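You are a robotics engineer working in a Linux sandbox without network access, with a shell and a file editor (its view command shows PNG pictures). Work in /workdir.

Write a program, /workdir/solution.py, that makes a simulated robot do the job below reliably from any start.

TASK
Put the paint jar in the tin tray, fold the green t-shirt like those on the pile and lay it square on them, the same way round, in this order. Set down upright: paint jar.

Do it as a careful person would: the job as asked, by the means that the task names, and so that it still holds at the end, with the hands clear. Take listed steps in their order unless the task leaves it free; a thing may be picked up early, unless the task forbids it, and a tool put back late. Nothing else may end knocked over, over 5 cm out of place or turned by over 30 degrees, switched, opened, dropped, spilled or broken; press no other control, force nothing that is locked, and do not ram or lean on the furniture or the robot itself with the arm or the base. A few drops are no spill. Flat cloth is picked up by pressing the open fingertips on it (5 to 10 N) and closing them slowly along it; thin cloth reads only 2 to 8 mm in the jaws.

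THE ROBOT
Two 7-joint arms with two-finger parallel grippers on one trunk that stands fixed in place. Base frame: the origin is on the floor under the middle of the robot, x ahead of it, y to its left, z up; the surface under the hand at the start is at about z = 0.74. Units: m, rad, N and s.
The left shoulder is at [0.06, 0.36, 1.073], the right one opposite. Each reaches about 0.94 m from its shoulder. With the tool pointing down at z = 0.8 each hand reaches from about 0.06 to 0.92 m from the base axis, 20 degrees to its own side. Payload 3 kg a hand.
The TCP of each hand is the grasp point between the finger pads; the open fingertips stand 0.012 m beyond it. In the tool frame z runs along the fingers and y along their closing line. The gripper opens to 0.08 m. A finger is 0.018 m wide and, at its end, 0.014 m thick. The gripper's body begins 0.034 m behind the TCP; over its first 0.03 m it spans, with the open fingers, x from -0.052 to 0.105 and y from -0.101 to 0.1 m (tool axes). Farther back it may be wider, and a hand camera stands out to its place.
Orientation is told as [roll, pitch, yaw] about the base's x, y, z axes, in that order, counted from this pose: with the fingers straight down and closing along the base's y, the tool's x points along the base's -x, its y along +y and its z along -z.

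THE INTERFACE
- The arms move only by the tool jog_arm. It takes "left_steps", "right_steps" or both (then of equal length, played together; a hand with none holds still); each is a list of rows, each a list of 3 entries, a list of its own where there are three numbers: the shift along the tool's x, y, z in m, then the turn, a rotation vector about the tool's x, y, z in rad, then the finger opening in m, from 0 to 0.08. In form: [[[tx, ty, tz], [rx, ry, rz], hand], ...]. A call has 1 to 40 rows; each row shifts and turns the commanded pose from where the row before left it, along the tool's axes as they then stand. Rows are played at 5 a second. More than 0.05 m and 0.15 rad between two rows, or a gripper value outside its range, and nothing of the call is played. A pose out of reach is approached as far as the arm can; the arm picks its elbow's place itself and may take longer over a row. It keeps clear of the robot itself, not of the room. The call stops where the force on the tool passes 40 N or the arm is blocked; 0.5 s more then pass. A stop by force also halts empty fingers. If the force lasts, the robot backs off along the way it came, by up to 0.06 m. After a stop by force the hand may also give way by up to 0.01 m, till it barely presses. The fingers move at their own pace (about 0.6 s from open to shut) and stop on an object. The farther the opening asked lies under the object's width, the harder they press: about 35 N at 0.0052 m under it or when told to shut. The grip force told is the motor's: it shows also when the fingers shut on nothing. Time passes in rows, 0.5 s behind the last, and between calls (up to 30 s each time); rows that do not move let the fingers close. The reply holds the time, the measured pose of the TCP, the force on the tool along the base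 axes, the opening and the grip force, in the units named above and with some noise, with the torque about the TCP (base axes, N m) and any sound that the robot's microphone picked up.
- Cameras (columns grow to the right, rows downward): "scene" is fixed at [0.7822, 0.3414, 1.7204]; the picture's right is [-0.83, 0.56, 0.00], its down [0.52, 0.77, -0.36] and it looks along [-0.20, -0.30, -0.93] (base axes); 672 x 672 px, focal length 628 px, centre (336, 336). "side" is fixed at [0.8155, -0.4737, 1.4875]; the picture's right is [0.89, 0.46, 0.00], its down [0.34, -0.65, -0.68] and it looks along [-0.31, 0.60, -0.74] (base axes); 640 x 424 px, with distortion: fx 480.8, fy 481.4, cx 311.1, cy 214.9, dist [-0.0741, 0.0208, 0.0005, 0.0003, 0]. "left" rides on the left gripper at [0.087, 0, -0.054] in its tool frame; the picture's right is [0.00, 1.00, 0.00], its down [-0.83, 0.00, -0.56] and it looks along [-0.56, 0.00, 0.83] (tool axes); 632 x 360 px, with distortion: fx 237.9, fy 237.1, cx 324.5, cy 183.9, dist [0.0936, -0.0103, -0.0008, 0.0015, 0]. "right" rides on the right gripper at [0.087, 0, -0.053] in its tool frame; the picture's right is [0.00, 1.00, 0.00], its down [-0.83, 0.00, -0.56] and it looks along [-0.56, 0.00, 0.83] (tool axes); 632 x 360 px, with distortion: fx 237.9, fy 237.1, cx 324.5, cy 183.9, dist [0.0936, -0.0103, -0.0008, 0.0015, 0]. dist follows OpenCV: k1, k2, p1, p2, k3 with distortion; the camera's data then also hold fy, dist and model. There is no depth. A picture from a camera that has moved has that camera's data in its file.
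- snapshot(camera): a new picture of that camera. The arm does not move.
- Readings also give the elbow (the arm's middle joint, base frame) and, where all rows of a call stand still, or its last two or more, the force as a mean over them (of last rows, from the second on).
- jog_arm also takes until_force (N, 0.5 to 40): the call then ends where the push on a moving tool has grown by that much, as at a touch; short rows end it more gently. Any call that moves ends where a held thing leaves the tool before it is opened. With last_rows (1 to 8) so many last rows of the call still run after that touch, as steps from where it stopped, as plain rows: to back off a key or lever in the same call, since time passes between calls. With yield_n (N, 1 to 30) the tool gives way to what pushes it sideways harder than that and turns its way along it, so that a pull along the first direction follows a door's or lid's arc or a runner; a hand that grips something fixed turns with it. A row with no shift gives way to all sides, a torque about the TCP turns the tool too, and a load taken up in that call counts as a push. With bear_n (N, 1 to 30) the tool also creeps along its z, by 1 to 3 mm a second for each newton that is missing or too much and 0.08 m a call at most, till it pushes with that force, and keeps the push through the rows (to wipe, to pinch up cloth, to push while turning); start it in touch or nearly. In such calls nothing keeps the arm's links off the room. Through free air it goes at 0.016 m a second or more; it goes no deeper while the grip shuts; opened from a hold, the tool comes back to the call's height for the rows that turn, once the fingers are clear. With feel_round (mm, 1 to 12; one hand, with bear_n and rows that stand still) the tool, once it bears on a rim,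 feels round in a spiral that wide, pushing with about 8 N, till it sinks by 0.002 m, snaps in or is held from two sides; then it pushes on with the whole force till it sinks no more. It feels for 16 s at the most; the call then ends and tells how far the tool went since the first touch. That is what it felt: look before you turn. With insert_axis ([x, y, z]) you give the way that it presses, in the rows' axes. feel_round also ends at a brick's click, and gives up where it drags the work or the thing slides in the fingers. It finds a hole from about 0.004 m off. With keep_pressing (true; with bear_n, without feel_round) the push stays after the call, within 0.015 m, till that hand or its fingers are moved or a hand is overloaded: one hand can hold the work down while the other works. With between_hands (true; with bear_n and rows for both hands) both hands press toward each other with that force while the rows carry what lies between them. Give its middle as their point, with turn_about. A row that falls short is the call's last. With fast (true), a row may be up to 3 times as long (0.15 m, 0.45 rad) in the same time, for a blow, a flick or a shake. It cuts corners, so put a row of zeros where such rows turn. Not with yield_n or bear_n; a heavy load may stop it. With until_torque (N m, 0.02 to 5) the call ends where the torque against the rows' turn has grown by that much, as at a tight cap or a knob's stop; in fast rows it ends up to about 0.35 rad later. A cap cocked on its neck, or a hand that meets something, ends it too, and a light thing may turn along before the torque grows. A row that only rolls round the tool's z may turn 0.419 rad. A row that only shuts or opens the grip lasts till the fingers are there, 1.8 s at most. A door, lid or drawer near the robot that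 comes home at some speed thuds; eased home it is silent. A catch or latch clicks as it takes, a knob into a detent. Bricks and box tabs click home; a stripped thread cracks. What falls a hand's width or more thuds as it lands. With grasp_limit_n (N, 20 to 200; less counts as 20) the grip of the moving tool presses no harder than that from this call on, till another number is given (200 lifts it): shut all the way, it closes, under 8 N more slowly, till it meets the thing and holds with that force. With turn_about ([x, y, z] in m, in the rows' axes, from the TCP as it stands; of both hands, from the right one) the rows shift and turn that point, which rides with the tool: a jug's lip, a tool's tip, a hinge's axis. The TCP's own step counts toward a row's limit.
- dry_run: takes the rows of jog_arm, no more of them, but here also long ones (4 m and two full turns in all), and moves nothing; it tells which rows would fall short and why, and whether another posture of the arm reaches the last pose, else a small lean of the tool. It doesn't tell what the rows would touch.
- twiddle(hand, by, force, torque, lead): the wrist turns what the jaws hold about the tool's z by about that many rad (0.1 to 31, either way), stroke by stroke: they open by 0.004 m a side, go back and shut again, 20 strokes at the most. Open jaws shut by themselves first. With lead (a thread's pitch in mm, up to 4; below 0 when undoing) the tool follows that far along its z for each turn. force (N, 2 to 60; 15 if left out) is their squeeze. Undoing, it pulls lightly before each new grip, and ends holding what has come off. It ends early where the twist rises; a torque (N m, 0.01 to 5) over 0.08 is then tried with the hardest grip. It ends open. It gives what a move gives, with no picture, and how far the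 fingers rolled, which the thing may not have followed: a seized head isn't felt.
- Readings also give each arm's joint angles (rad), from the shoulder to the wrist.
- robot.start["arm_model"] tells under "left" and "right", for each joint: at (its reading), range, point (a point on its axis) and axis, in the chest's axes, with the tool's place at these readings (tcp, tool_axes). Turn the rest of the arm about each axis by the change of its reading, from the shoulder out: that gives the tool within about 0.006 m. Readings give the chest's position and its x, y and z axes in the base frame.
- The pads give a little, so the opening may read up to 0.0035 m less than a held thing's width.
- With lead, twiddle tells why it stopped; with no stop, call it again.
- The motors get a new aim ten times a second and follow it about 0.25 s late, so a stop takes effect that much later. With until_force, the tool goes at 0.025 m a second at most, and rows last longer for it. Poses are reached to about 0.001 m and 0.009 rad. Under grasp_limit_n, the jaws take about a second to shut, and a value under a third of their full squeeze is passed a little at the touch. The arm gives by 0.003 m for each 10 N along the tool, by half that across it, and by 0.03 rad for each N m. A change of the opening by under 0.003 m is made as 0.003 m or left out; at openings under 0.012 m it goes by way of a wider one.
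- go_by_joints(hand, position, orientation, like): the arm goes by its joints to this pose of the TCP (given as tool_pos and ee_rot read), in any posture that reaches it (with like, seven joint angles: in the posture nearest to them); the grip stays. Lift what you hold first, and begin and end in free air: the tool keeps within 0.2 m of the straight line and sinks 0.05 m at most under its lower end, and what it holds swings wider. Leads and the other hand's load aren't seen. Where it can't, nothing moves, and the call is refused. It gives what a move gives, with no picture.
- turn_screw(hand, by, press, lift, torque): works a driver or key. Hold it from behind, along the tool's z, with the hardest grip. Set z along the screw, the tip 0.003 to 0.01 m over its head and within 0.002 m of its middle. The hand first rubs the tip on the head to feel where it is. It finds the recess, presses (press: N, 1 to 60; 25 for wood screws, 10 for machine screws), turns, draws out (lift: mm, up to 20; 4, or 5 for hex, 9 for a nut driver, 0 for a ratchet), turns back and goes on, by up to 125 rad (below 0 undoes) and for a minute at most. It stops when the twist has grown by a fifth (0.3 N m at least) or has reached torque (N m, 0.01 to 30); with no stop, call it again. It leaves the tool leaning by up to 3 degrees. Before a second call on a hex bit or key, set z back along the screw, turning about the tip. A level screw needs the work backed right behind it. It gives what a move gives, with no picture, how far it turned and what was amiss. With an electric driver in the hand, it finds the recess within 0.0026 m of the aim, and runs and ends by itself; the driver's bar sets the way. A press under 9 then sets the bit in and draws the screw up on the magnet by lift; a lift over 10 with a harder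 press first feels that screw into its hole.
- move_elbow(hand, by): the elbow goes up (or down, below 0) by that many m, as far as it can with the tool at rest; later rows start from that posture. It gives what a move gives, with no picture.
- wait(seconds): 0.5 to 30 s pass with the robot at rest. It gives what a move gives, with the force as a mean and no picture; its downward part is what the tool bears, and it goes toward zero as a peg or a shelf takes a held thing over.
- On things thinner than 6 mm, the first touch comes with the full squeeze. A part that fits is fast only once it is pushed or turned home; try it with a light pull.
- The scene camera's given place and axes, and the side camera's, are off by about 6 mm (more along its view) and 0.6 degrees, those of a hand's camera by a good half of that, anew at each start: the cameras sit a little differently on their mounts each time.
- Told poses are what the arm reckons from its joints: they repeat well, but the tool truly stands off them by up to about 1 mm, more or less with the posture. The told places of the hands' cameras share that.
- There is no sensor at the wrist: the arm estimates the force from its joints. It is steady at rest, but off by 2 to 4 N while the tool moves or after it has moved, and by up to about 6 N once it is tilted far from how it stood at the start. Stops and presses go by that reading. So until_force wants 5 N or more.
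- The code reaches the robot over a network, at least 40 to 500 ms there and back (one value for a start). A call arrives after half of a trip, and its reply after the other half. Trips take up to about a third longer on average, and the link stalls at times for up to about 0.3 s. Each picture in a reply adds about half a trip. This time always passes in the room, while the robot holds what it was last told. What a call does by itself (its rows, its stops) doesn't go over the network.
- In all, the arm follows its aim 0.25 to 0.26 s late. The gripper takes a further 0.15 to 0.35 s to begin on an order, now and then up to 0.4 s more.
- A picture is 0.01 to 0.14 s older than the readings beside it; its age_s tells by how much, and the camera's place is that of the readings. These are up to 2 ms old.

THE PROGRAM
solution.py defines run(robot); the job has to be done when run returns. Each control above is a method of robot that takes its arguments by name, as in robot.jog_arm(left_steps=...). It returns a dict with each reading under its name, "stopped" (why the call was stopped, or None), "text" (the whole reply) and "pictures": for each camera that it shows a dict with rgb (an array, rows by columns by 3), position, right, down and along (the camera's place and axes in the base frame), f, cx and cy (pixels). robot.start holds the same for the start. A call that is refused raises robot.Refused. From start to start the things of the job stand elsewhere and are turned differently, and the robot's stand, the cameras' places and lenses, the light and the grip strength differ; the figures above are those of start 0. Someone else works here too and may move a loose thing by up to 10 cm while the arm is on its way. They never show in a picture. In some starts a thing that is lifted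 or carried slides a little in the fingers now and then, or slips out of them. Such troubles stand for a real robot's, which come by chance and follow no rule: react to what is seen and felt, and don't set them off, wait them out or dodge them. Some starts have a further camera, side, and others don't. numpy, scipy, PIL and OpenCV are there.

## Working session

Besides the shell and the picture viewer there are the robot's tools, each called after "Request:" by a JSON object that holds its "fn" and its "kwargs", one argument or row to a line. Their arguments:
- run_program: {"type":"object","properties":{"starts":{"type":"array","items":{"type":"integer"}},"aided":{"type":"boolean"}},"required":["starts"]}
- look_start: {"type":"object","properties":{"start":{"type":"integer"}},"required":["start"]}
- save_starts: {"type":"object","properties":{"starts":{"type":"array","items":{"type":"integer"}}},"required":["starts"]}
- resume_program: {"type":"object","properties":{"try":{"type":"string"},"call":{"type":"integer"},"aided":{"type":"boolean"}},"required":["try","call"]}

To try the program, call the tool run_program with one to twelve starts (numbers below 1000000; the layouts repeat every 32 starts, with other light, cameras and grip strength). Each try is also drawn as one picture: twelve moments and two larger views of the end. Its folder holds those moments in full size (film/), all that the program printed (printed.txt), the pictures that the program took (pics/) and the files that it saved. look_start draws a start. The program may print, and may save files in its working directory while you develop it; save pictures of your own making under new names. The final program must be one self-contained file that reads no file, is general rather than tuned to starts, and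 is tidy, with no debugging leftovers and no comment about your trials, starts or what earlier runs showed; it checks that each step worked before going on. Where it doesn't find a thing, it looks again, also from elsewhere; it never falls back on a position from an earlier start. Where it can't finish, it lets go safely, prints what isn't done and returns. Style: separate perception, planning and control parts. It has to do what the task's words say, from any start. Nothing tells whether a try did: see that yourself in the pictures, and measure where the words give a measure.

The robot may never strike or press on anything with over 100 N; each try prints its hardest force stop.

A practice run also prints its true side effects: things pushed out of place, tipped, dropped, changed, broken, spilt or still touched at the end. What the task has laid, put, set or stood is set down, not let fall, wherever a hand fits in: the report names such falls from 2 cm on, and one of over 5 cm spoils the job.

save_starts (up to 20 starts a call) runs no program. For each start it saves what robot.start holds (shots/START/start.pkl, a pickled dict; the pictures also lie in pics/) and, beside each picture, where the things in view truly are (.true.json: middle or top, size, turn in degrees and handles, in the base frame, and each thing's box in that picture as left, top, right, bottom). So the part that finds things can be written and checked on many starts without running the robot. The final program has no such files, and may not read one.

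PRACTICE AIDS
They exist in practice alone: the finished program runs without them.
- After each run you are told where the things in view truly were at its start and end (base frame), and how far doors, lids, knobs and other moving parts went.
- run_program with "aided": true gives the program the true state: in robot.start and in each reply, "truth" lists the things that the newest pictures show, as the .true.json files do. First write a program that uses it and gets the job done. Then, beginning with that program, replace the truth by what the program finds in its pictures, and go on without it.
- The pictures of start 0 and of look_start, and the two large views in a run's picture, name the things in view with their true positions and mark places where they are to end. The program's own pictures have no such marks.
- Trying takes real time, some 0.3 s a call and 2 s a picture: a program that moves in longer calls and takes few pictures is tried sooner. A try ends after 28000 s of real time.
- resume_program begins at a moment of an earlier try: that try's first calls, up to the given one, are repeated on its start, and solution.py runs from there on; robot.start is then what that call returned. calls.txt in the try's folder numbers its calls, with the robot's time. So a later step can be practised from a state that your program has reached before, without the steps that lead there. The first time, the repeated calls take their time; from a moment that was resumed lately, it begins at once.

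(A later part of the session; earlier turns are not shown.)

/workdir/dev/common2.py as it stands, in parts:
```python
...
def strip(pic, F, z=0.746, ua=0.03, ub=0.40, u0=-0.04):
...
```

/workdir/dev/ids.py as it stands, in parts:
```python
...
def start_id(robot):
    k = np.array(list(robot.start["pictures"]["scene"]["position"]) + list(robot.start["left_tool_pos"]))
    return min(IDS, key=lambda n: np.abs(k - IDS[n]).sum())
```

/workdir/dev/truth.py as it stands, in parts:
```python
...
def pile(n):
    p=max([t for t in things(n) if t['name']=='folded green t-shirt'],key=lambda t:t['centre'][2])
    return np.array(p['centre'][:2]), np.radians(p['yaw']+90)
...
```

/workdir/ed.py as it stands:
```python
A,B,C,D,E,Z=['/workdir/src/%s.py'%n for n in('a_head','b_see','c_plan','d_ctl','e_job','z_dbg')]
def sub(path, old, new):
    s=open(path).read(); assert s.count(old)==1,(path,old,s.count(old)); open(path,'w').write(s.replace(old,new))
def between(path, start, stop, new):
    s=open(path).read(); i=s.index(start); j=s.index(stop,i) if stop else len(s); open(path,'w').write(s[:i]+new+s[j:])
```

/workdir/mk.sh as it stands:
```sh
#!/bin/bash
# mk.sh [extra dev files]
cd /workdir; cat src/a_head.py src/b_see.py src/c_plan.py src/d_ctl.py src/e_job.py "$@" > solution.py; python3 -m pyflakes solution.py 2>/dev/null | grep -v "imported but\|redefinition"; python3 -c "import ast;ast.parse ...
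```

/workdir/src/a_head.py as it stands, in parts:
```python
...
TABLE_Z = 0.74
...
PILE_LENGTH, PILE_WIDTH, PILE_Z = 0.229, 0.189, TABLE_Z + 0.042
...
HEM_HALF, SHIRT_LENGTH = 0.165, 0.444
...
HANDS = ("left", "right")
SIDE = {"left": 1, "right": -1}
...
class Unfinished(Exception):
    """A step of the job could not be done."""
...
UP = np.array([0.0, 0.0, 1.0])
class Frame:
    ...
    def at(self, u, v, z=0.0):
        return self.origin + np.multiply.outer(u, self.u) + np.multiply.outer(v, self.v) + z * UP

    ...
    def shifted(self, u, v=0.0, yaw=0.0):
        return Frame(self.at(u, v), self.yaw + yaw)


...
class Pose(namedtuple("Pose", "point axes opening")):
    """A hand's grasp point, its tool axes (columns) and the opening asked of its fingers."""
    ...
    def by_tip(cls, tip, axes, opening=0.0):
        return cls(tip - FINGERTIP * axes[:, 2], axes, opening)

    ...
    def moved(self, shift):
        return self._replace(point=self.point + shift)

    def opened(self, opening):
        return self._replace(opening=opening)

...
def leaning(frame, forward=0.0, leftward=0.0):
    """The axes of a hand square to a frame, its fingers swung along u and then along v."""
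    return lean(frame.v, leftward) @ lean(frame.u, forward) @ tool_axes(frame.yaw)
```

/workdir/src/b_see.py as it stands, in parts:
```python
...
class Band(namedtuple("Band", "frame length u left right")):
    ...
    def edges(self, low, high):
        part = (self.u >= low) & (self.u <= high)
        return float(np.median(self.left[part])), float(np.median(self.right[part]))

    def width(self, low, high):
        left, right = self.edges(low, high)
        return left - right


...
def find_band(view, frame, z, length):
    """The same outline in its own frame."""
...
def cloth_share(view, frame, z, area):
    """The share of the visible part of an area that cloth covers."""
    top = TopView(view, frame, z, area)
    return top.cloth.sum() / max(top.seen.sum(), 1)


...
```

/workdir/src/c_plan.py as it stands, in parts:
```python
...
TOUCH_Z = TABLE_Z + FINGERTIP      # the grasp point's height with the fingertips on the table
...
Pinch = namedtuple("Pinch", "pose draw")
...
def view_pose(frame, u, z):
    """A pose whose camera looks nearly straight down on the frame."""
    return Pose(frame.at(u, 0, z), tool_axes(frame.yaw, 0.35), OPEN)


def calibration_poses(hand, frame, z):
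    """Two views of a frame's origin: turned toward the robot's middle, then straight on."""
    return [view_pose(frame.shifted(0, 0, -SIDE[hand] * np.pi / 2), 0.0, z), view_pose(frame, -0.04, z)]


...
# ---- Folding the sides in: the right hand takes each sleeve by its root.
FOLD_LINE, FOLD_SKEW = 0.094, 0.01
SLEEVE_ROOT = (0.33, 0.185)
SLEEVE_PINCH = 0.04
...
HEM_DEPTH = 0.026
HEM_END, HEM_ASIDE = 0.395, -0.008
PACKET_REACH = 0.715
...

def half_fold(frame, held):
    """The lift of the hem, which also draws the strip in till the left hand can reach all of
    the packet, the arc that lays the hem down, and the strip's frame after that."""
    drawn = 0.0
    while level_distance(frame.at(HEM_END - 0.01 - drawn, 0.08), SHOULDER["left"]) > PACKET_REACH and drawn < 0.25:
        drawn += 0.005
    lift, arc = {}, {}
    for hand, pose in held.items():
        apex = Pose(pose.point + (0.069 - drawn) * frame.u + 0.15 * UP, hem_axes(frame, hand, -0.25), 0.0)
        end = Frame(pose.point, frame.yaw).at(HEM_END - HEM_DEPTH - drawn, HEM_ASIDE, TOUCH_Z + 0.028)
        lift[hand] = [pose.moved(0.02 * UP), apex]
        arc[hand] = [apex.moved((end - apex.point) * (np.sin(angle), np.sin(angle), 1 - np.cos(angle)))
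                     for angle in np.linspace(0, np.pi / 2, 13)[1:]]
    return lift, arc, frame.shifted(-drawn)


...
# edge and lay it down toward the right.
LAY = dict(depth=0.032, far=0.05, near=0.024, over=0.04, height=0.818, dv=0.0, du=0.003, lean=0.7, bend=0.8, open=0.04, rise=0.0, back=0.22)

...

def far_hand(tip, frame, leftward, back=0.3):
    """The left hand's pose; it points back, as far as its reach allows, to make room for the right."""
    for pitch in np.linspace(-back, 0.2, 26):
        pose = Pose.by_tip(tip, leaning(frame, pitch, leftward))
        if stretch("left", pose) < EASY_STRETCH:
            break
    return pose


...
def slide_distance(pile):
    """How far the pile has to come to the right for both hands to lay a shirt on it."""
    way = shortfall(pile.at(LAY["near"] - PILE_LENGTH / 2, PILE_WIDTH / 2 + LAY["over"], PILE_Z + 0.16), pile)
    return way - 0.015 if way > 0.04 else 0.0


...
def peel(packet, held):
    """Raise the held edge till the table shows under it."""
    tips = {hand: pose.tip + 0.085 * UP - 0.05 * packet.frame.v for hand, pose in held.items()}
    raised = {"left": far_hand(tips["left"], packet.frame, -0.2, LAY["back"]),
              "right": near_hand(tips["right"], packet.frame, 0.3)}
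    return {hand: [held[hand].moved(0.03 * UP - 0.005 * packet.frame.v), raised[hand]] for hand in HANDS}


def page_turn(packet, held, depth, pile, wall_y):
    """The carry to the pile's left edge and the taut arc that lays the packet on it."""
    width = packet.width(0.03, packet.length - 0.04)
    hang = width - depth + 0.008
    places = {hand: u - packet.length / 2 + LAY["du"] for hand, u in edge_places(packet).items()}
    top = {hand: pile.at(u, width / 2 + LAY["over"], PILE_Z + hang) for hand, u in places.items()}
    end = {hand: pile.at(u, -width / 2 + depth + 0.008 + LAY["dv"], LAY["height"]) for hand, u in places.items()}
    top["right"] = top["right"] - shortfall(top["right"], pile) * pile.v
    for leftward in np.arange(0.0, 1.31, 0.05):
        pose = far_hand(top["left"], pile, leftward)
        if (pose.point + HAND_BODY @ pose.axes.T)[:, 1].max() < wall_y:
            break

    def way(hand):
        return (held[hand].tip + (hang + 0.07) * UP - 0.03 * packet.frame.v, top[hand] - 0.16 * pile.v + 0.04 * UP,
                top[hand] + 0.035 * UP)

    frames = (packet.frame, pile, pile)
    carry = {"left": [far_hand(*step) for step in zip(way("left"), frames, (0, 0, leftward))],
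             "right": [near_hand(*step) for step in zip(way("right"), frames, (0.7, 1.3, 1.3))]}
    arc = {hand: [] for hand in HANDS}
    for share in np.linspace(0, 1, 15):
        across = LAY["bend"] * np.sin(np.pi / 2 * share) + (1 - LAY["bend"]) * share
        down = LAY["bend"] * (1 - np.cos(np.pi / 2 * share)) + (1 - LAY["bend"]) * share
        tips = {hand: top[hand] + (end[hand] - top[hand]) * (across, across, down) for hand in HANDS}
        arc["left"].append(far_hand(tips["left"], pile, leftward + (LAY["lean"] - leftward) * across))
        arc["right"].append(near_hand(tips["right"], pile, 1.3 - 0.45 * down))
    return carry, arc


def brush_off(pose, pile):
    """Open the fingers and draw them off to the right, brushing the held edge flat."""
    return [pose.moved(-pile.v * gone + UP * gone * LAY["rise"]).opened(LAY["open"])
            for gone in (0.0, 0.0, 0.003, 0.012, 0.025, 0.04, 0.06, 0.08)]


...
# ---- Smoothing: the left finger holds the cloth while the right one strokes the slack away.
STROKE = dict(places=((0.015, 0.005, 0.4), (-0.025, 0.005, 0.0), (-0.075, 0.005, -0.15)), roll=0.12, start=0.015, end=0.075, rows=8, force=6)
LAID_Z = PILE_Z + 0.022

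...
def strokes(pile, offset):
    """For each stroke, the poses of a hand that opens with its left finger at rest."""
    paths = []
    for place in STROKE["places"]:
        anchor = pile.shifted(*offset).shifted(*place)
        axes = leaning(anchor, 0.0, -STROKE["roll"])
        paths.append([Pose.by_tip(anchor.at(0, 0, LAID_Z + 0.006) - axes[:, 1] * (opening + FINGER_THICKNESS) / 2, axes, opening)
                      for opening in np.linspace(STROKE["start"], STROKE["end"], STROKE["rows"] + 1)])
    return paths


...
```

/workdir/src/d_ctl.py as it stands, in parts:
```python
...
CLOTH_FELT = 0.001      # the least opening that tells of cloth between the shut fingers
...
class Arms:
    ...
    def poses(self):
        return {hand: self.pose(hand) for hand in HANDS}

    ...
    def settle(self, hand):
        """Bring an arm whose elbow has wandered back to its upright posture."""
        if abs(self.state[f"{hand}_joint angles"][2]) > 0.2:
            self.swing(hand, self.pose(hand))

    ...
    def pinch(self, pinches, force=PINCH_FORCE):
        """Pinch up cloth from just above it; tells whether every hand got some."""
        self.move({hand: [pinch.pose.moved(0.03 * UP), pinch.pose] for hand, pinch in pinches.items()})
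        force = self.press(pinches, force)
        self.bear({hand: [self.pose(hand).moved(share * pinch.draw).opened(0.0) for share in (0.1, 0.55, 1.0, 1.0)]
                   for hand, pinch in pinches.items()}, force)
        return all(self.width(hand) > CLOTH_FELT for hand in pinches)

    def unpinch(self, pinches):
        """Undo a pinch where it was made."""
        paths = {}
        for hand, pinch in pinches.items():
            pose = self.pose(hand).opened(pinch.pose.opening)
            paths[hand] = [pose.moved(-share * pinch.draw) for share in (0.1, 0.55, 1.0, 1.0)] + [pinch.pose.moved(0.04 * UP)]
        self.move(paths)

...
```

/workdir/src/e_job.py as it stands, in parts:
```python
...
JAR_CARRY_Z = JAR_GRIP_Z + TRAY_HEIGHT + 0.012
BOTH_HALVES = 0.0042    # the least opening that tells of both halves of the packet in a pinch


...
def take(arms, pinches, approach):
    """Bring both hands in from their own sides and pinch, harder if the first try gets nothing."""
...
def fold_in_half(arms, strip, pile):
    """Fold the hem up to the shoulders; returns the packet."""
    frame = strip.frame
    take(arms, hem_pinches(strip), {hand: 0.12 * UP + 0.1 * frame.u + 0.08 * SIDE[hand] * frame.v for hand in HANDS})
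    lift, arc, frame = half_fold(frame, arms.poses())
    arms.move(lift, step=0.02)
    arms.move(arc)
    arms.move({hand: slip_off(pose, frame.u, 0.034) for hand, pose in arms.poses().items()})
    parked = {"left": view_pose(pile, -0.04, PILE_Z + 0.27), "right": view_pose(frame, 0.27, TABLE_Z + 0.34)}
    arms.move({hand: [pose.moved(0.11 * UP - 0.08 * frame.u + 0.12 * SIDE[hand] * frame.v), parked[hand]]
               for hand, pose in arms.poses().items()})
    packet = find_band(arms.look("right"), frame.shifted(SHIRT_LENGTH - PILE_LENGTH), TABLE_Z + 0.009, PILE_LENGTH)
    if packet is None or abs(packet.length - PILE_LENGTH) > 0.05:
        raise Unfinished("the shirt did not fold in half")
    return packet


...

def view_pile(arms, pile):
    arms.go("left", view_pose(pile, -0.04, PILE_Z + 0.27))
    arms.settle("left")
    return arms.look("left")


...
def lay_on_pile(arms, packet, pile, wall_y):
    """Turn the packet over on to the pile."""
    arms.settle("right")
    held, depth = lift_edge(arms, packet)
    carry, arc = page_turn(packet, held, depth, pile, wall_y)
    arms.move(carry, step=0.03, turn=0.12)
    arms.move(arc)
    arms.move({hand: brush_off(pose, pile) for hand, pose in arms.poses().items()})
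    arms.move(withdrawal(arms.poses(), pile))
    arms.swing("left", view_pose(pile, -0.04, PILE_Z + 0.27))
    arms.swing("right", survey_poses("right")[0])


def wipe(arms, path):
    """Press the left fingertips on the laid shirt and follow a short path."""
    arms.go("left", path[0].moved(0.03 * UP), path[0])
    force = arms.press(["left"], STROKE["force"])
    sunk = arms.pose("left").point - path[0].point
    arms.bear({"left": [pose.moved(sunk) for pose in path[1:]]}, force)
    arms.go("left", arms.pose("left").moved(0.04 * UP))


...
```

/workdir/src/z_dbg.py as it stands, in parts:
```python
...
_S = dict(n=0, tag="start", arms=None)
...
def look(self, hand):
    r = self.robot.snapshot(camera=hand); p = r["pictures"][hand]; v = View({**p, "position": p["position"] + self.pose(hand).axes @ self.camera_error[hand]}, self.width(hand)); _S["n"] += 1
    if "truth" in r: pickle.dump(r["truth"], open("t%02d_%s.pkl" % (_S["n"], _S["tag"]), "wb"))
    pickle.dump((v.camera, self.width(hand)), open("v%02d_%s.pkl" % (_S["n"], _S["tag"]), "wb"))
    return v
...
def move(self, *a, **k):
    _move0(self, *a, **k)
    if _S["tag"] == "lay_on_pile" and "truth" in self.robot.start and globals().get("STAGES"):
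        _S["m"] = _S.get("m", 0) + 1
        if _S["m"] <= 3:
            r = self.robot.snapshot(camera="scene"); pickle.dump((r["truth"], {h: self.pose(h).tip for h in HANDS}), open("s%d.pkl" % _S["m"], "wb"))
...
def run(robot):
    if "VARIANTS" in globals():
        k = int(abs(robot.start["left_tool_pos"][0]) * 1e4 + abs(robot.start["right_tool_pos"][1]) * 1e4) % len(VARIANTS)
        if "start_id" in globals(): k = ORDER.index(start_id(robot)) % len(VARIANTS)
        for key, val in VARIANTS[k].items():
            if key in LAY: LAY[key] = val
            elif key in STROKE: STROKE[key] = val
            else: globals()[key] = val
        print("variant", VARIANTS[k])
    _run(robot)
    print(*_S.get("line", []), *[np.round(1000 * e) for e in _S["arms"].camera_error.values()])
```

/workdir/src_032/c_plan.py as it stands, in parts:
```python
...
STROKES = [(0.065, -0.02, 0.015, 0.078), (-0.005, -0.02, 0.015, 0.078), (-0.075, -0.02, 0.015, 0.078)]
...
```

View /workdir/tmp/a.png

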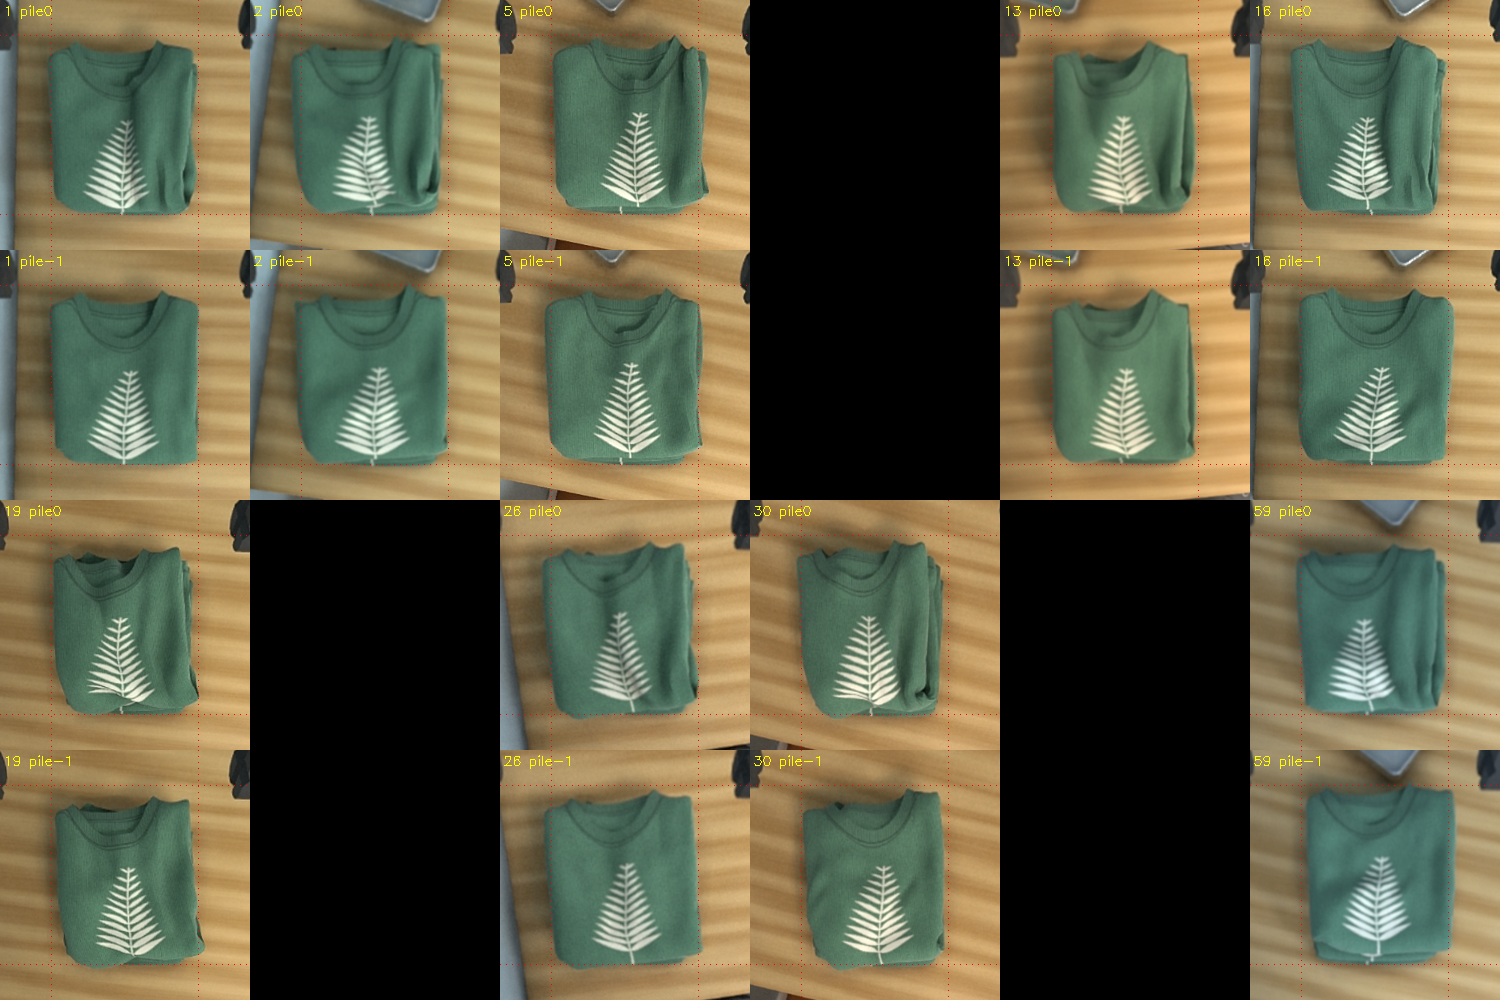

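```bash
cd /workdir && for s in 8 20 31; do grep "lift_edge" runs/043_start$s/log.txt | grep -v " n[25] .* gap 0.00[0-3]" | cut -c1-175; echo; done; python3 - <<'E'
import cv2,glob,pickle,numpy as np
rows=[]
for s in (8,20,31):
    d='runs/043_start%d'%s; ims=[]
    for pat in ('v*_fold_sides','v*_fold_in_half','v*_lift_edge'):
        for f in sorted(glob.glob(d+'/'+pat+'.pkl')):
            ims.append(np.ascontiguousarray(pickle.load(open(f,'rb'))[0]['rgb'][:,140:500,::-1])); print(f)
    while len(ims)<5: ims.append(0*ims[0])
    rows.append(np.hstack(ims[:5]))
cv2.imwrite('tmp/a.png',np.vstack(rows))
E
```

```text
 102.4 lift_edge      n9   gap 0.002 l [ 0.618 -0.013  0.9  ] w0.0396 F[-1 -1  1] r [ 0.452 -0.211  0.899] w0.0399 F[ 1 -1  1] el 0.24 q 0.5 0.1 0.3 0.9 | -0.1 0.4 -1.0 0.2 | 
 103.9 lift_edge      n4   gap 0.002 l [ 0.633 -0.093  0.769] w0.0396 F[0 0 2] r [ 0.479 -0.126  0.767] w0.0399 F[-1 -1  1] el 0.19 q 0.6 0.1 0.3 0.9 | 0.1 0.4 -1.6 0.4 | 
 106.5 lift_edge      n9  {'bear_n': 8.8} gap 0.010 l [ 0.632 -0.095  0.76 ] w0.0396 F[1 4 8] r [ 0.483 -0.127  0.761] w0.0396 F[-3 -4 11] el 0.19 q 0.6 0.1 0.3 0.8 | 0.1 0.4 
 108.0 lift_edge      n4  {'bear_n': 8.8} gap 0.004 l [ 0.634 -0.113  0.758] w0.0040 F[0 3 6] r [ 0.486 -0.142  0.762] w0.0066 F[1 0 8] el 0.18 q 0.6 0.1 0.3 0.9 | 0.0 0.4 -1.
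 110.1 lift_edge      n6   gap 0.004 l [ 0.631 -0.091  0.805] w0.0399 F[0 0 0] r [ 0.479 -0.126  0.805] w0.0396 F[ 0 -1  0] el 0.20 q 0.6 0.1 0.3 0.9 | 0.0 0.4 -1.5 0.4 | 
 111.5 lift_edge      n3   gap 0.001 l [ 0.619 -0.017  0.898] w0.0479 F[0 1 0] r [ 0.455 -0.215  0.898] w0.0475 F[ 1 -4 -1] el 0.24 q 0.5 0.1 0.3 0.9 | -0.1 0.4 -1.0 0.2 | 
 113.0 lift_edge      n4   gap 0.002 l [ 0.633 -0.096  0.77 ] w0.0479 F[-1  0  1] r [ 0.48  -0.128  0.769] w0.0475 F[ 1 -2  0] el 0.19 q 0.5 0.1 0.3 0.9 | 0.0 0.4 -1.6 0.4 | 
 115.6 lift_edge      n9  {'bear_n': 8.4} gap 0.011 l [ 0.631 -0.099  0.761] w0.0482 F[-3  4  8] r [ 0.483 -0.13   0.762] w0.0472 F[-2 -1  9] el 0.19 q 0.6 0.1 0.3 0.9 | 0.0 0
 117.6 lift_edge      n4  {'bear_n': 8.4} gap 0.005 l [ 0.634 -0.119  0.757] w0.0040 F[0 1 4] r [ 0.487 -0.15   0.761] w0.0083 F[1 0 6] el 0.18 q 0.6 0.1 0.3 0.9 | 0.0 0.4 -1.
 119.7 lift_edge      n6   gap 0.003 l [ 0.633 -0.095  0.807] w0.0475 F[-1  2  0] r [ 0.479 -0.129  0.806] w0.0482 F[ 1 -3  0] el 0.20 q 0.5 0.1 0.3 0.9 | 0.0 0.4 -1.5 0.4 | 
 121.2 lift_edge      n3   gap 0.001 l [ 0.619 -0.021  0.9  ] w0.0554 F[0 0 1] r [ 0.456 -0.219  0.898] w0.0561 F[ 0 -1  2] el 0.24 q 0.5 0.1 0.3 0.9 | -0.1 0.4 -1.0 0.2 | 
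 122.9 lift_edge      n4   gap 0.001 l [ 0.634 -0.1    0.768] w0.0554 F[-1  0 -1] r [ 0.481 -0.133  0.768] w0.0561 F[ 1 -2  0] el 0.19 q 0.5 0.1 0.3 0.9 | 0.0 0.4 -1.6 0.4 | 
 125.4 lift_edge      n9  {'bear_n': 6.9} gap 0.007 l [ 0.633 -0.102  0.762] w0.0554 F[0 2 7] r [ 0.483 -0.134  0.763] w0.0558 F[-2 -3  6] el 0.19 q 0.6 0.1 0.3 0.9 | 0.0 0.4 
 127.0 lift_edge      n4  {'bear_n': 6.9} gap 0.004 l [ 0.636 -0.125  0.759] w0.0000 F[0 0 2] r [ 0.487 -0.158  0.762] w0.0066 F[1 0 5] el 0.18 q 0.6 0.1 0.3 0.9 | -0.0 0.4 -1
 128.9 lift_edge      n6   gap 0.002 l [ 0.633 -0.1    0.808] w0.0561 F[0 1 0] r [ 0.48  -0.133  0.807] w0.0564 F[ 0 -1  1] el 0.20 q 0.5 0.1 0.3 0.9 | -0.0 0.4 -1.5 0.4 | 
 132.8 lift_edge      n9  {'bear_n': 9.2} gap 0.008 l [ 0.632 -0.102  0.762] w0.0564 F[-1  2  9] r [ 0.484 -0.134  0.762] w0.0558 F[-3 -4 10] el 0.19 q 0.6 0.1 0.3 0.9 | 0.0 0
 134.8 lift_edge      n4  {'bear_n': 9.2} gap 0.005 l [ 0.636 -0.126  0.758] w0.0033 F[0 0 2] r [ 0.489 -0.157  0.761] w0.0050 F[0 0 8] el 0.18 q 0.6 0.1 0.3 0.9 | 0.0 0.4 -1.
 136.8 lift_edge      n6   gap 0.003 l [ 0.634 -0.1    0.808] w0.0564 F[1 0 0] r [ 0.48  -0.134  0.806] w0.0561 F[ 1 -2 -1] el 0.20 q 0.5 0.1 0.3 0.9 | 0.0 0.4 -1.5 0.4 | 

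  97.9 lift_edge      n8   gap 0.002 l [ 0.611 -0.024  0.898] w0.0398 F[-1 -1  1] r [ 0.422 -0.2    0.898] w0.0396 F[2 1 1] el 0.24 q 0.5 0.1 0.3 1.0 | -0.1 0.5 -0.8 0.3 | 
 100.1 lift_edge      n4   gap 0.002 l [ 0.616 -0.105  0.768] w0.0398 F[0 0 1] r [ 0.458 -0.118  0.768] w0.0396 F[1 0 0] el 0.18 q 0.6 0.1 0.3 0.9 | 0.0 0.5 -1.6 0.5 | 
 102.6 lift_edge      n9  {'bear_n': 7.9} gap 0.009 l [ 0.614 -0.108  0.76 ] w0.0398 F[0 3 8] r [ 0.46  -0.119  0.761] w0.0396 F[-2  1  7] el 0.18 q 0.6 0.1 0.3 0.9 | 0.0 0.5 
 104.1 lift_edge      n4  {'bear_n': 7.9} gap 0.003 l [ 0.614 -0.125  0.761] w0.0041 F[-1  3  6] r [ 0.462 -0.134  0.761] w0.0051 F[1 4 6] el 0.18 q 0.6 0.1 0.3 0.9 | 0.0 0.4 
 106.0 lift_edge      n6   gap 0.005 l [ 0.616 -0.104  0.804] w0.0403 F[ 0 -1  0] r [ 0.458 -0.118  0.805] w0.0400 F[ 2  0 -1] el 0.19 q 0.6 0.1 0.3 0.9 | 0.0 0.5 -1.4 0.5 | 
 107.6 lift_edge      n3   gap 0.002 l [ 0.611 -0.029  0.899] w0.0483 F[ 0 -1  0] r [ 0.423 -0.203  0.899] w0.0481 F[ 2  0 -1] el 0.24 q 0.5 0.1 0.3 1.0 | -0.1 0.5 -0.9 0.3 | 
 109.3 lift_edge      n4   gap 0.001 l [ 0.616 -0.11   0.769] w0.0483 F[-1 -1  1] r [ 0.457 -0.121  0.768] w0.0481 F[1 1 0] el 0.18 q 0.6 0.1 0.3 0.9 | 0.0 0.5 -1.6 0.5 | 
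 111.7 lift_edge      n9  {'bear_n': 8.1} gap 0.009 l [ 0.614 -0.111  0.761] w0.0483 F[-2  1  8] r [ 0.459 -0.123  0.762] w0.0481 F[-1  1  8] el 0.18 q 0.6 0.1 0.3 0.9 | 0.0 0
 113.8 lift_edge      n4  {'bear_n': 8.1} gap 0.002 l [ 0.615 -0.132  0.76 ] w0.0039 F[0 1 7] r [ 0.462 -0.143  0.761] w0.0057 F[0 1 6] el 0.17 q 0.6 0.1 0.3 0.9 | -0.0 0.5 -1
 115.0 lift_edge      n6   gap 0.052 l [ 0.614 -0.129  0.761] w0.0483 F[0 0 1] r [ 0.46  -0.138  0.761] w0.0391 F[2 0 0] el 0.17 q 0.6 0.1 0.3 0.9 | -0.0 0.5 -1.6 0.5 | stoppe

  89.6 lift_edge      n10  gap 0.002 l [0.636 0.012 0.9  ] w0.0399 F[0 1 1] r [ 0.464 -0.179  0.898] w0.0399 F[-1  0  2] el 0.25 q 0.4 0.1 0.3 1.0 | 0.4 -0.0 -1.0 0.3 | 
  91.0 lift_edge      n4   gap 0.002 l [ 0.647 -0.067  0.769] w0.0399 F[0 1 1] r [ 0.493 -0.094  0.768] w0.0399 F[-3  0  2] el 0.20 q 0.5 0.1 0.3 0.9 | 0.6 -0.1 -1.3 0.3 | 
  93.4 lift_edge      n9  {'bear_n': 9.0} gap 0.010 l [ 0.646 -0.07   0.76 ] w0.0396 F[1 2 8] r [ 0.496 -0.095  0.761] w0.0399 F[-3  1  8] el 0.20 q 0.5 0.1 0.3 0.9 | 0.6 -0.1
  94.7 lift_edge      n4  {'bear_n': 9.0} gap 0.001 l [ 0.649 -0.086  0.759] w0.0036 F[0 3 6] r [ 0.499 -0.112  0.76 ] w0.0063 F[0 0 6] el 0.20 q 0.5 0.1 0.3 0.9 | 0.6 -0.1 -1
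  96.7 lift_edge      n6   gap 0.004 l [ 0.646 -0.068  0.805] w0.0396 F[0 0 0] r [ 0.492 -0.094  0.805] w0.0402 F[1 0 1] el 0.21 q 0.5 0.1 0.3 0.9 | 0.6 -0.1 -1.2 0.3 | 
  97.8 lift_edge      n3   gap 0.001 l [0.636 0.008 0.898] w0.0474 F[1 0 1] r [ 0.466 -0.183  0.898] w0.0483 F[0 0 0] el 0.25 q 0.4 0.1 0.3 1.0 | 0.5 -0.1 -1.0 0.3 | 
  99.2 lift_edge      n4   gap 0.001 l [ 0.647 -0.072  0.768] w0.0474 F[0 1 2] r [ 0.493 -0.097  0.769] w0.0483 F[ 0 -1  1] el 0.20 q 0.5 0.1 0.3 0.9 | 0.6 -0.1 -1.3 0.3 | 
 101.5 lift_edge      n9  {'bear_n': 8.5} gap 0.009 l [ 0.646 -0.073  0.761] w0.0474 F[0 2 8] r [ 0.496 -0.099  0.761] w0.0483 F[-3  0  8] el 0.20 q 0.5 0.1 0.3 0.9 | 0.6 -0.1
 102.9 lift_edge      n4  {'bear_n': 8.5} gap 0.003 l [ 0.648 -0.093  0.759] w0.0030 F[1 3 6] r [ 0.5   -0.118  0.761] w0.0057 F[-1  0  5] el 0.19 q 0.5 0.1 0.3 0.9 | 0.6 -0.1
 104.7 lift_edge      n6   gap 0.004 l [ 0.647 -0.071  0.806] w0.0477 F[0 0 0] r [ 0.492 -0.099  0.805] w0.0486 F[ 1 -1  1] el 0.21 q 0.5 0.1 0.3 0.9 | 0.6 -0.0 -1.2 0.3 | 
 106.0 lift_edge      n3   gap 0.001 l [0.636 0.004 0.899] w0.0555 F[0 1 0] r [ 0.466 -0.187  0.899] w0.0564 F[ 1 -1  2] el 0.25 q 0.4 0.1 0.3 1.0 | 0.4 -0.1 -1.0 0.3 | 
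 107.5 lift_edge      n4   gap 0.001 l [ 0.648 -0.075  0.768] w0.0555 F[1 1 1] r [ 0.494 -0.102  0.767] w0.0564 F[-1  0  3] el 0.20 q 0.5 0.1 0.3 0.9 | 0.6 -0.1 -1.3 0.3 | 
 109.8 lift_edge      n9  {'bear_n': 10.0} gap 0.008 l [ 0.646 -0.078  0.762] w0.0555 F[ 1  1 10] r [ 0.496 -0.103  0.762] w0.0561 F[-4 -2  9] el 0.20 q 0.5 0.1 0.3 0.9 | 0.6 
 111.7 lift_edge      n4  {'bear_n': 10.0} gap 0.003 l [ 0.65  -0.101  0.759] w0.0027 F[0 2 1] r [ 0.501 -0.127  0.761] w0.0057 F[-1  2  5] el 0.19 q 0.5 0.1 0.2 0.9 | 0.5 -0.
 113.5 lift_edge      n6   gap 0.002 l [ 0.648 -0.075  0.807] w0.0564 F[-1  1  0] r [ 0.494 -0.103  0.806] w0.0558 F[ 0 -1  0] el 0.21 q 0.5 0.1 0.3 0.9 | 0.5 -0.0 -1.2 0.3 | 

runs/043_start8/v13_fold_sides.pkl
runs/043_start8/v14_fold_in_half.pkl
runs/043_start20/v13_fold_sides.pkl
runs/043_start20/v14_fold_in_half.pkl
runs/043_start31/v13_fold_sides.pkl
runs/043_start31/v14_fold_in_half.pkl
```

View /workdir/tmp/a.png

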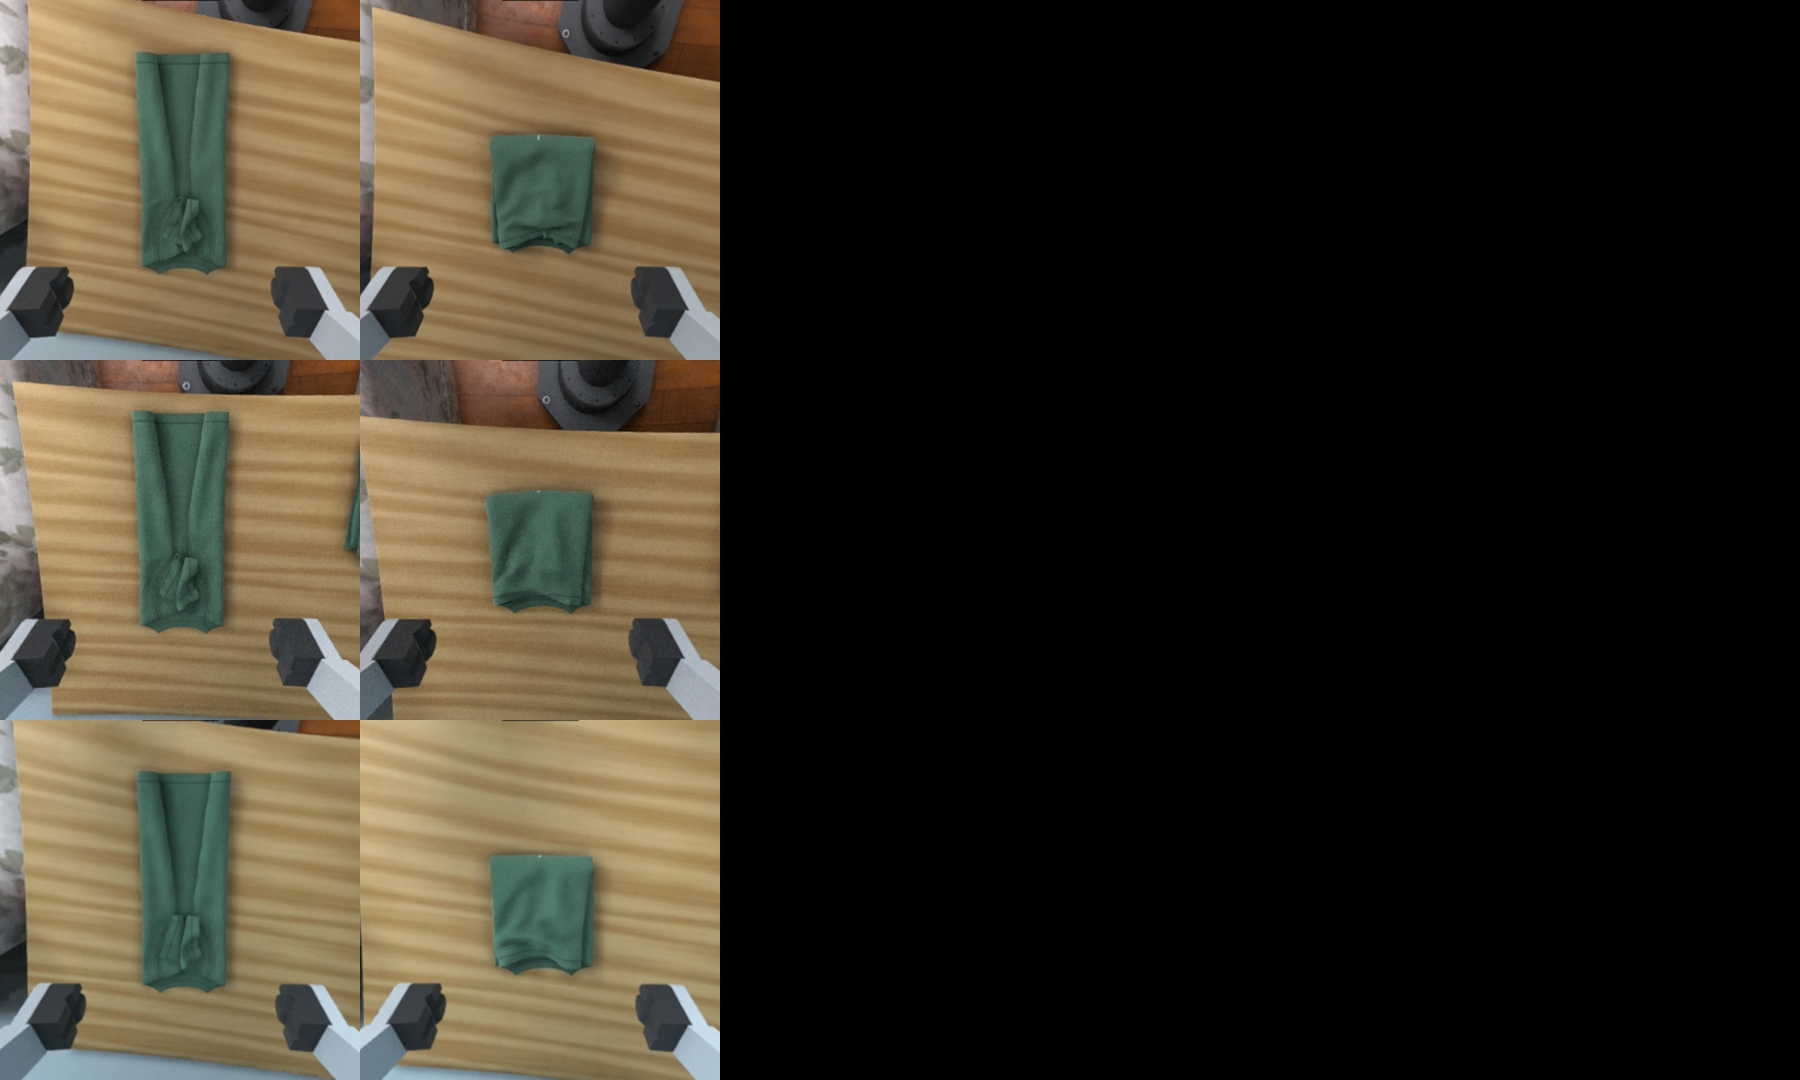

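```bash
cd /workdir && python3 - <<'E'
exec(open('/workdir/ed.py').read())
sub(C,'FOLD_LINE, FOLD_SKEW = 0.094, 0.01\n','FOLD_LINE, FOLD_SKEW = 0.095, 0.01\n')
sub(C,'HEM_END, HEM_ASIDE = 0.395, -0.008','HEM_END, HEM_INSET = 0.395, 0.007')
sub(C,'''def half_fold(frame, held):
    """The lift of the hem, which also draws the strip in till the left hand can reach all of
    the packet, the arc that lays the hem down, and the strip's frame after that."""
    drawn = 0.0
''','''def half_fold(strip, held):
    """The lift of the hem, which also draws the strip in till the left hand can reach all of
    the packet, the arc that lays the hem just inside the left shoulder, and the strip's frame
    after that."""
    frame, drawn = strip.frame, 0.0
    aside = strip.edges(HEM_END - 0.035, HEM_END)[0] - strip.edges(0.01, 0.05)[0] - HEM_INSET
''')
sub(C,'drawn, HEM_ASIDE, TOUCH_Z','drawn, aside, TOUCH_Z')
sub(E,'half_fold(frame, arms.poses())','half_fold(strip, arms.poses())')
between(C,'LAY = dict(','def far_hand(','''GRIP_DEPTH = 0.03                       # from the packet's left edge to the shut fingers
GRIP_NEAR, GRIP_FAR = 0.024, 0.05       # from its near and far ends
OVERHANG = 0.04                         # how far beyond the pile the turn begins
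LAY_Z, LAY_LEAN = PILE_Z + 0.036, 0.7
LAY_SHIFT = (0.003, 0.005)


def edge_places(packet):
    return {"left": max(packet.length - GRIP_FAR, GRIP_NEAR + 0.15), "right": GRIP_NEAR}


def edge_pinches(packet, sweep):
    """Pinches on the left edge; the inner finger sweeps the upper half that far toward it."""
    frame, pinches = packet.frame, {}
    outer = GRIP_DEPTH + 0.006
    for hand, u in edge_places(packet).items():
        tip = frame.at(u, packet.edges(u - 0.01, u + 0.01)[0] - GRIP_DEPTH + (outer - sweep) / 2, TABLE_Z + 0.017)
        pose = far_hand(tip, frame, -0.2, 0.22) if hand == "left" else Pose.by_tip(tip, leaning(frame, 0.35, -0.2))
        pinches[hand] = Pinch(pose.opened(outer + sweep), -frame.v * (outer - sweep) / 2)
    return pinches


''')
sub(C,'pile.at(LAY["near"] - PILE_LENGTH / 2, PILE_WIDTH / 2 + LAY["over"], PILE_Z + 0.16)','pile.at(GRIP_NEAR - PILE_LENGTH / 2, PILE_WIDTH / 2 + OVERHANG, PILE_Z + 0.16)')
sub(C,'return way - 0.015 if way > 0.04 else 0.0','return way - 0.02 if way > 0.05 else 0.0')
sub(C,'-0.2, LAY["back"]),','-0.2, 0.22),')
sub(C,'def page_turn(packet, held, depth, pile, wall_y):','def page_turn(packet, held, pile, wall_y):')
sub(C,'hang = width - depth + 0.008','hang = width - GRIP_DEPTH + 0.006')
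sub(C,'+ LAY["du"] for','+ LAY_SHIFT[0] for')
sub(C,'width / 2 + LAY["over"], PILE_Z + hang','width / 2 + OVERHANG, PILE_Z + hang')
sub(C,'-width / 2 + depth + 0.008 + LAY["dv"], LAY["height"])','GRIP_DEPTH - width / 2 + LAY_SHIFT[1], LAY_Z)')
sub(C,'''        across = LAY["bend"] * np.sin(np.pi / 2 * share) + (1 - LAY["bend"]) * share
        down = LAY["bend"] * (1 - np.cos(np.pi / 2 * share)) + (1 - LAY["bend"]) * share
''','''        across = 0.8 * np.sin(np.pi / 2 * share) + 0.2 * share
        down = 0.8 * (1 - np.cos(np.pi / 2 * share)) + 0.2 * share
''')
sub(C,'(LAY["lean"] - leftward)','(LAY_LEAN - leftward)')
sub(C,'''    return [pose.moved(-pile.v * gone + UP * gone * LAY["rise"]).opened(LAY["open"])
            for gone in (0.0, 0.0, 0.003, 0.012, 0.025, 0.04, 0.06, 0.08)]''','''    return [pose.moved(-pile.v * gone).opened(0.04) for gone in (0.0, 0.0, 0.003, 0.012, 0.025, 0.04, 0.06, 0.08)]''')
between(C,'STROKE = dict(','LAID_Z =','''STROKES = ((0.015, 0.005, 0.4), (-0.025, 0.005, 0.0), (-0.075, 0.005, -0.15))      # u, v, yaw
STROKE_FORCE = 6
''')
sub(C,'in STROKE["places"]:','in STROKES:')
sub(C,'-STROKE["roll"])','-0.12)')
sub(C,'np.linspace(STROKE["start"], STROKE["end"], STROKE["rows"] + 1)','np.linspace(0.015, 0.075, 9)')
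sub(E,'STROKE["force"]','STROKE_FORCE')
sub(D,'''            pose = self.pose(hand).opened(pinch.pose.opening)
            paths[hand] = [pose.moved(-share * pinch.draw) for share in (0.1, 0.55, 1.0, 1.0)] + [pinch.pose.moved(0.04 * UP)]
''','''            raised = self.pose(hand).moved(0.005 * UP)
            opening = [raised.moved(-share * pinch.draw).opened(pinch.pose.opening) for share in (0.1, 0.55, 1.0, 1.0)]
            paths[hand] = [raised, *opening, pinch.pose.moved(0.04 * UP)]
''')
between(E,'    parked = {"left": view_pose(pile, -0.04, PILE_Z + 0.27), "right": view_pose(frame, 0.27','def view_pile(','''    return measure_packet(arms, frame.shifted(SHIRT_LENGTH - PILE_LENGTH), pile)


def measure_packet(arms, frame, pile):
    """Lift both hands off the packet and trace it."""
    parked = {"left": pile_view(pile), "right": view_pose(frame, 0.055, TABLE_Z + 0.34)}
    arms.move({hand: [pose.moved(0.11 * UP - 0.08 * frame.u + 0.12 * SIDE[hand] * frame.v), parked[hand]]
               for hand, pose in arms.poses().items()})
    packet = find_band(arms.look("right"), frame, TABLE_Z + 0.009, PILE_LENGTH)
    if packet is None or abs(packet.length - PILE_LENGTH) > 0.05:
        raise Unfinished("the shirt does not lie folded in half")
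    return packet


def lower_half_left(arms, packet):
    """Tells whether cloth still lies on the table under the raised edge."""
    u = edge_places(packet)["left"]
    edge = packet.edges(u - 0.01, u + 0.01)[0]
    area = ((u - 0.03, u + 0.02), (edge - 0.03, edge - 0.005))
    return cloth_share(arms.look("left"), packet.frame, TABLE_Z + 0.004, area) > 0.4


def lift_edge(arms, packet, pile):
    """Take both halves of the packet by their left edge; returns the packet and the grip."""
    for sweep, least in EDGE_TRIES:
        frame, pinches = packet.frame, edge_pinches(packet, sweep)
        arms.settle("right")
        take(arms, pinches, {"left": 0.13 * UP + 0.08 * frame.v, "right": 0.13 * UP - 0.04 * frame.u - 0.08 * frame.v})
        if arms.width("left") > least:
            held = arms.poses()
            raised = peel(packet, held)
            arms.move(raised, step=0.03, turn=0.12)
            if not lower_half_left(arms, packet):
                return packet, held
            arms.move({hand: [raised[hand][0], held[hand].moved(0.003 * UP)] for hand in HANDS}, step=0.02)
        arms.unpinch(pinches)
        packet = measure_packet(arms, frame, pile)
    raise Unfinished("the fingers did not get both halves of the packet")


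''')
sub(E,'BOTH_HALVES = 0.0042    # the least opening that tells of both halves of the packet in a pinch\n','''# Tries at the packet's edge: the inner finger's sweep, and the least opening that tells of both halves.
EDGE_TRIES = ((0.005, 0.0042), (0.018, 0.0035), (0.018, CLOTH_FELT), (0.005, CLOTH_FELT))
''')
sub(E,'''    arms.settle("right")
    held, depth = lift_edge(arms, packet)
    carry, arc = page_turn(packet, held, depth, pile, wall_y)
''','''    packet, held = lift_edge(arms, packet, pile)
    carry, arc = page_turn(packet, held, pile, wall_y)
''')
s=open(E).read().replace('view_pose(pile, -0.04, PILE_Z + 0.27)','pile_view(pile)'); open(E,'w').write(s)
sub(C,'''def calibration_poses(''','''def pile_view(pile):
    return view_pose(pile, -0.04, PILE_Z + 0.27)


def calibration_poses(''')
between(Z,'''        for key, val in VARIANTS[k].items():''','''        print("variant"''','''        globals().update(VARIANTS[k])
''')
E
grep -n "LAY\[" src/*.py; cat > dev/t.py <<'E'
_half = half_fold
def half_fold(strip, held):
    global HEM_INSET
    if _S["start"] in FORCE: HEM_INSET = 0.02
    return _half(strip, held)
FORCE = (4, 7, 9)
_run2 = run
def run(robot):
    _S["start"] = start_id(robot); _run2(robot)
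E
./mk.sh src/z_dbg.py dev/ids.py dev/t.py
```

```text
(no output)
```

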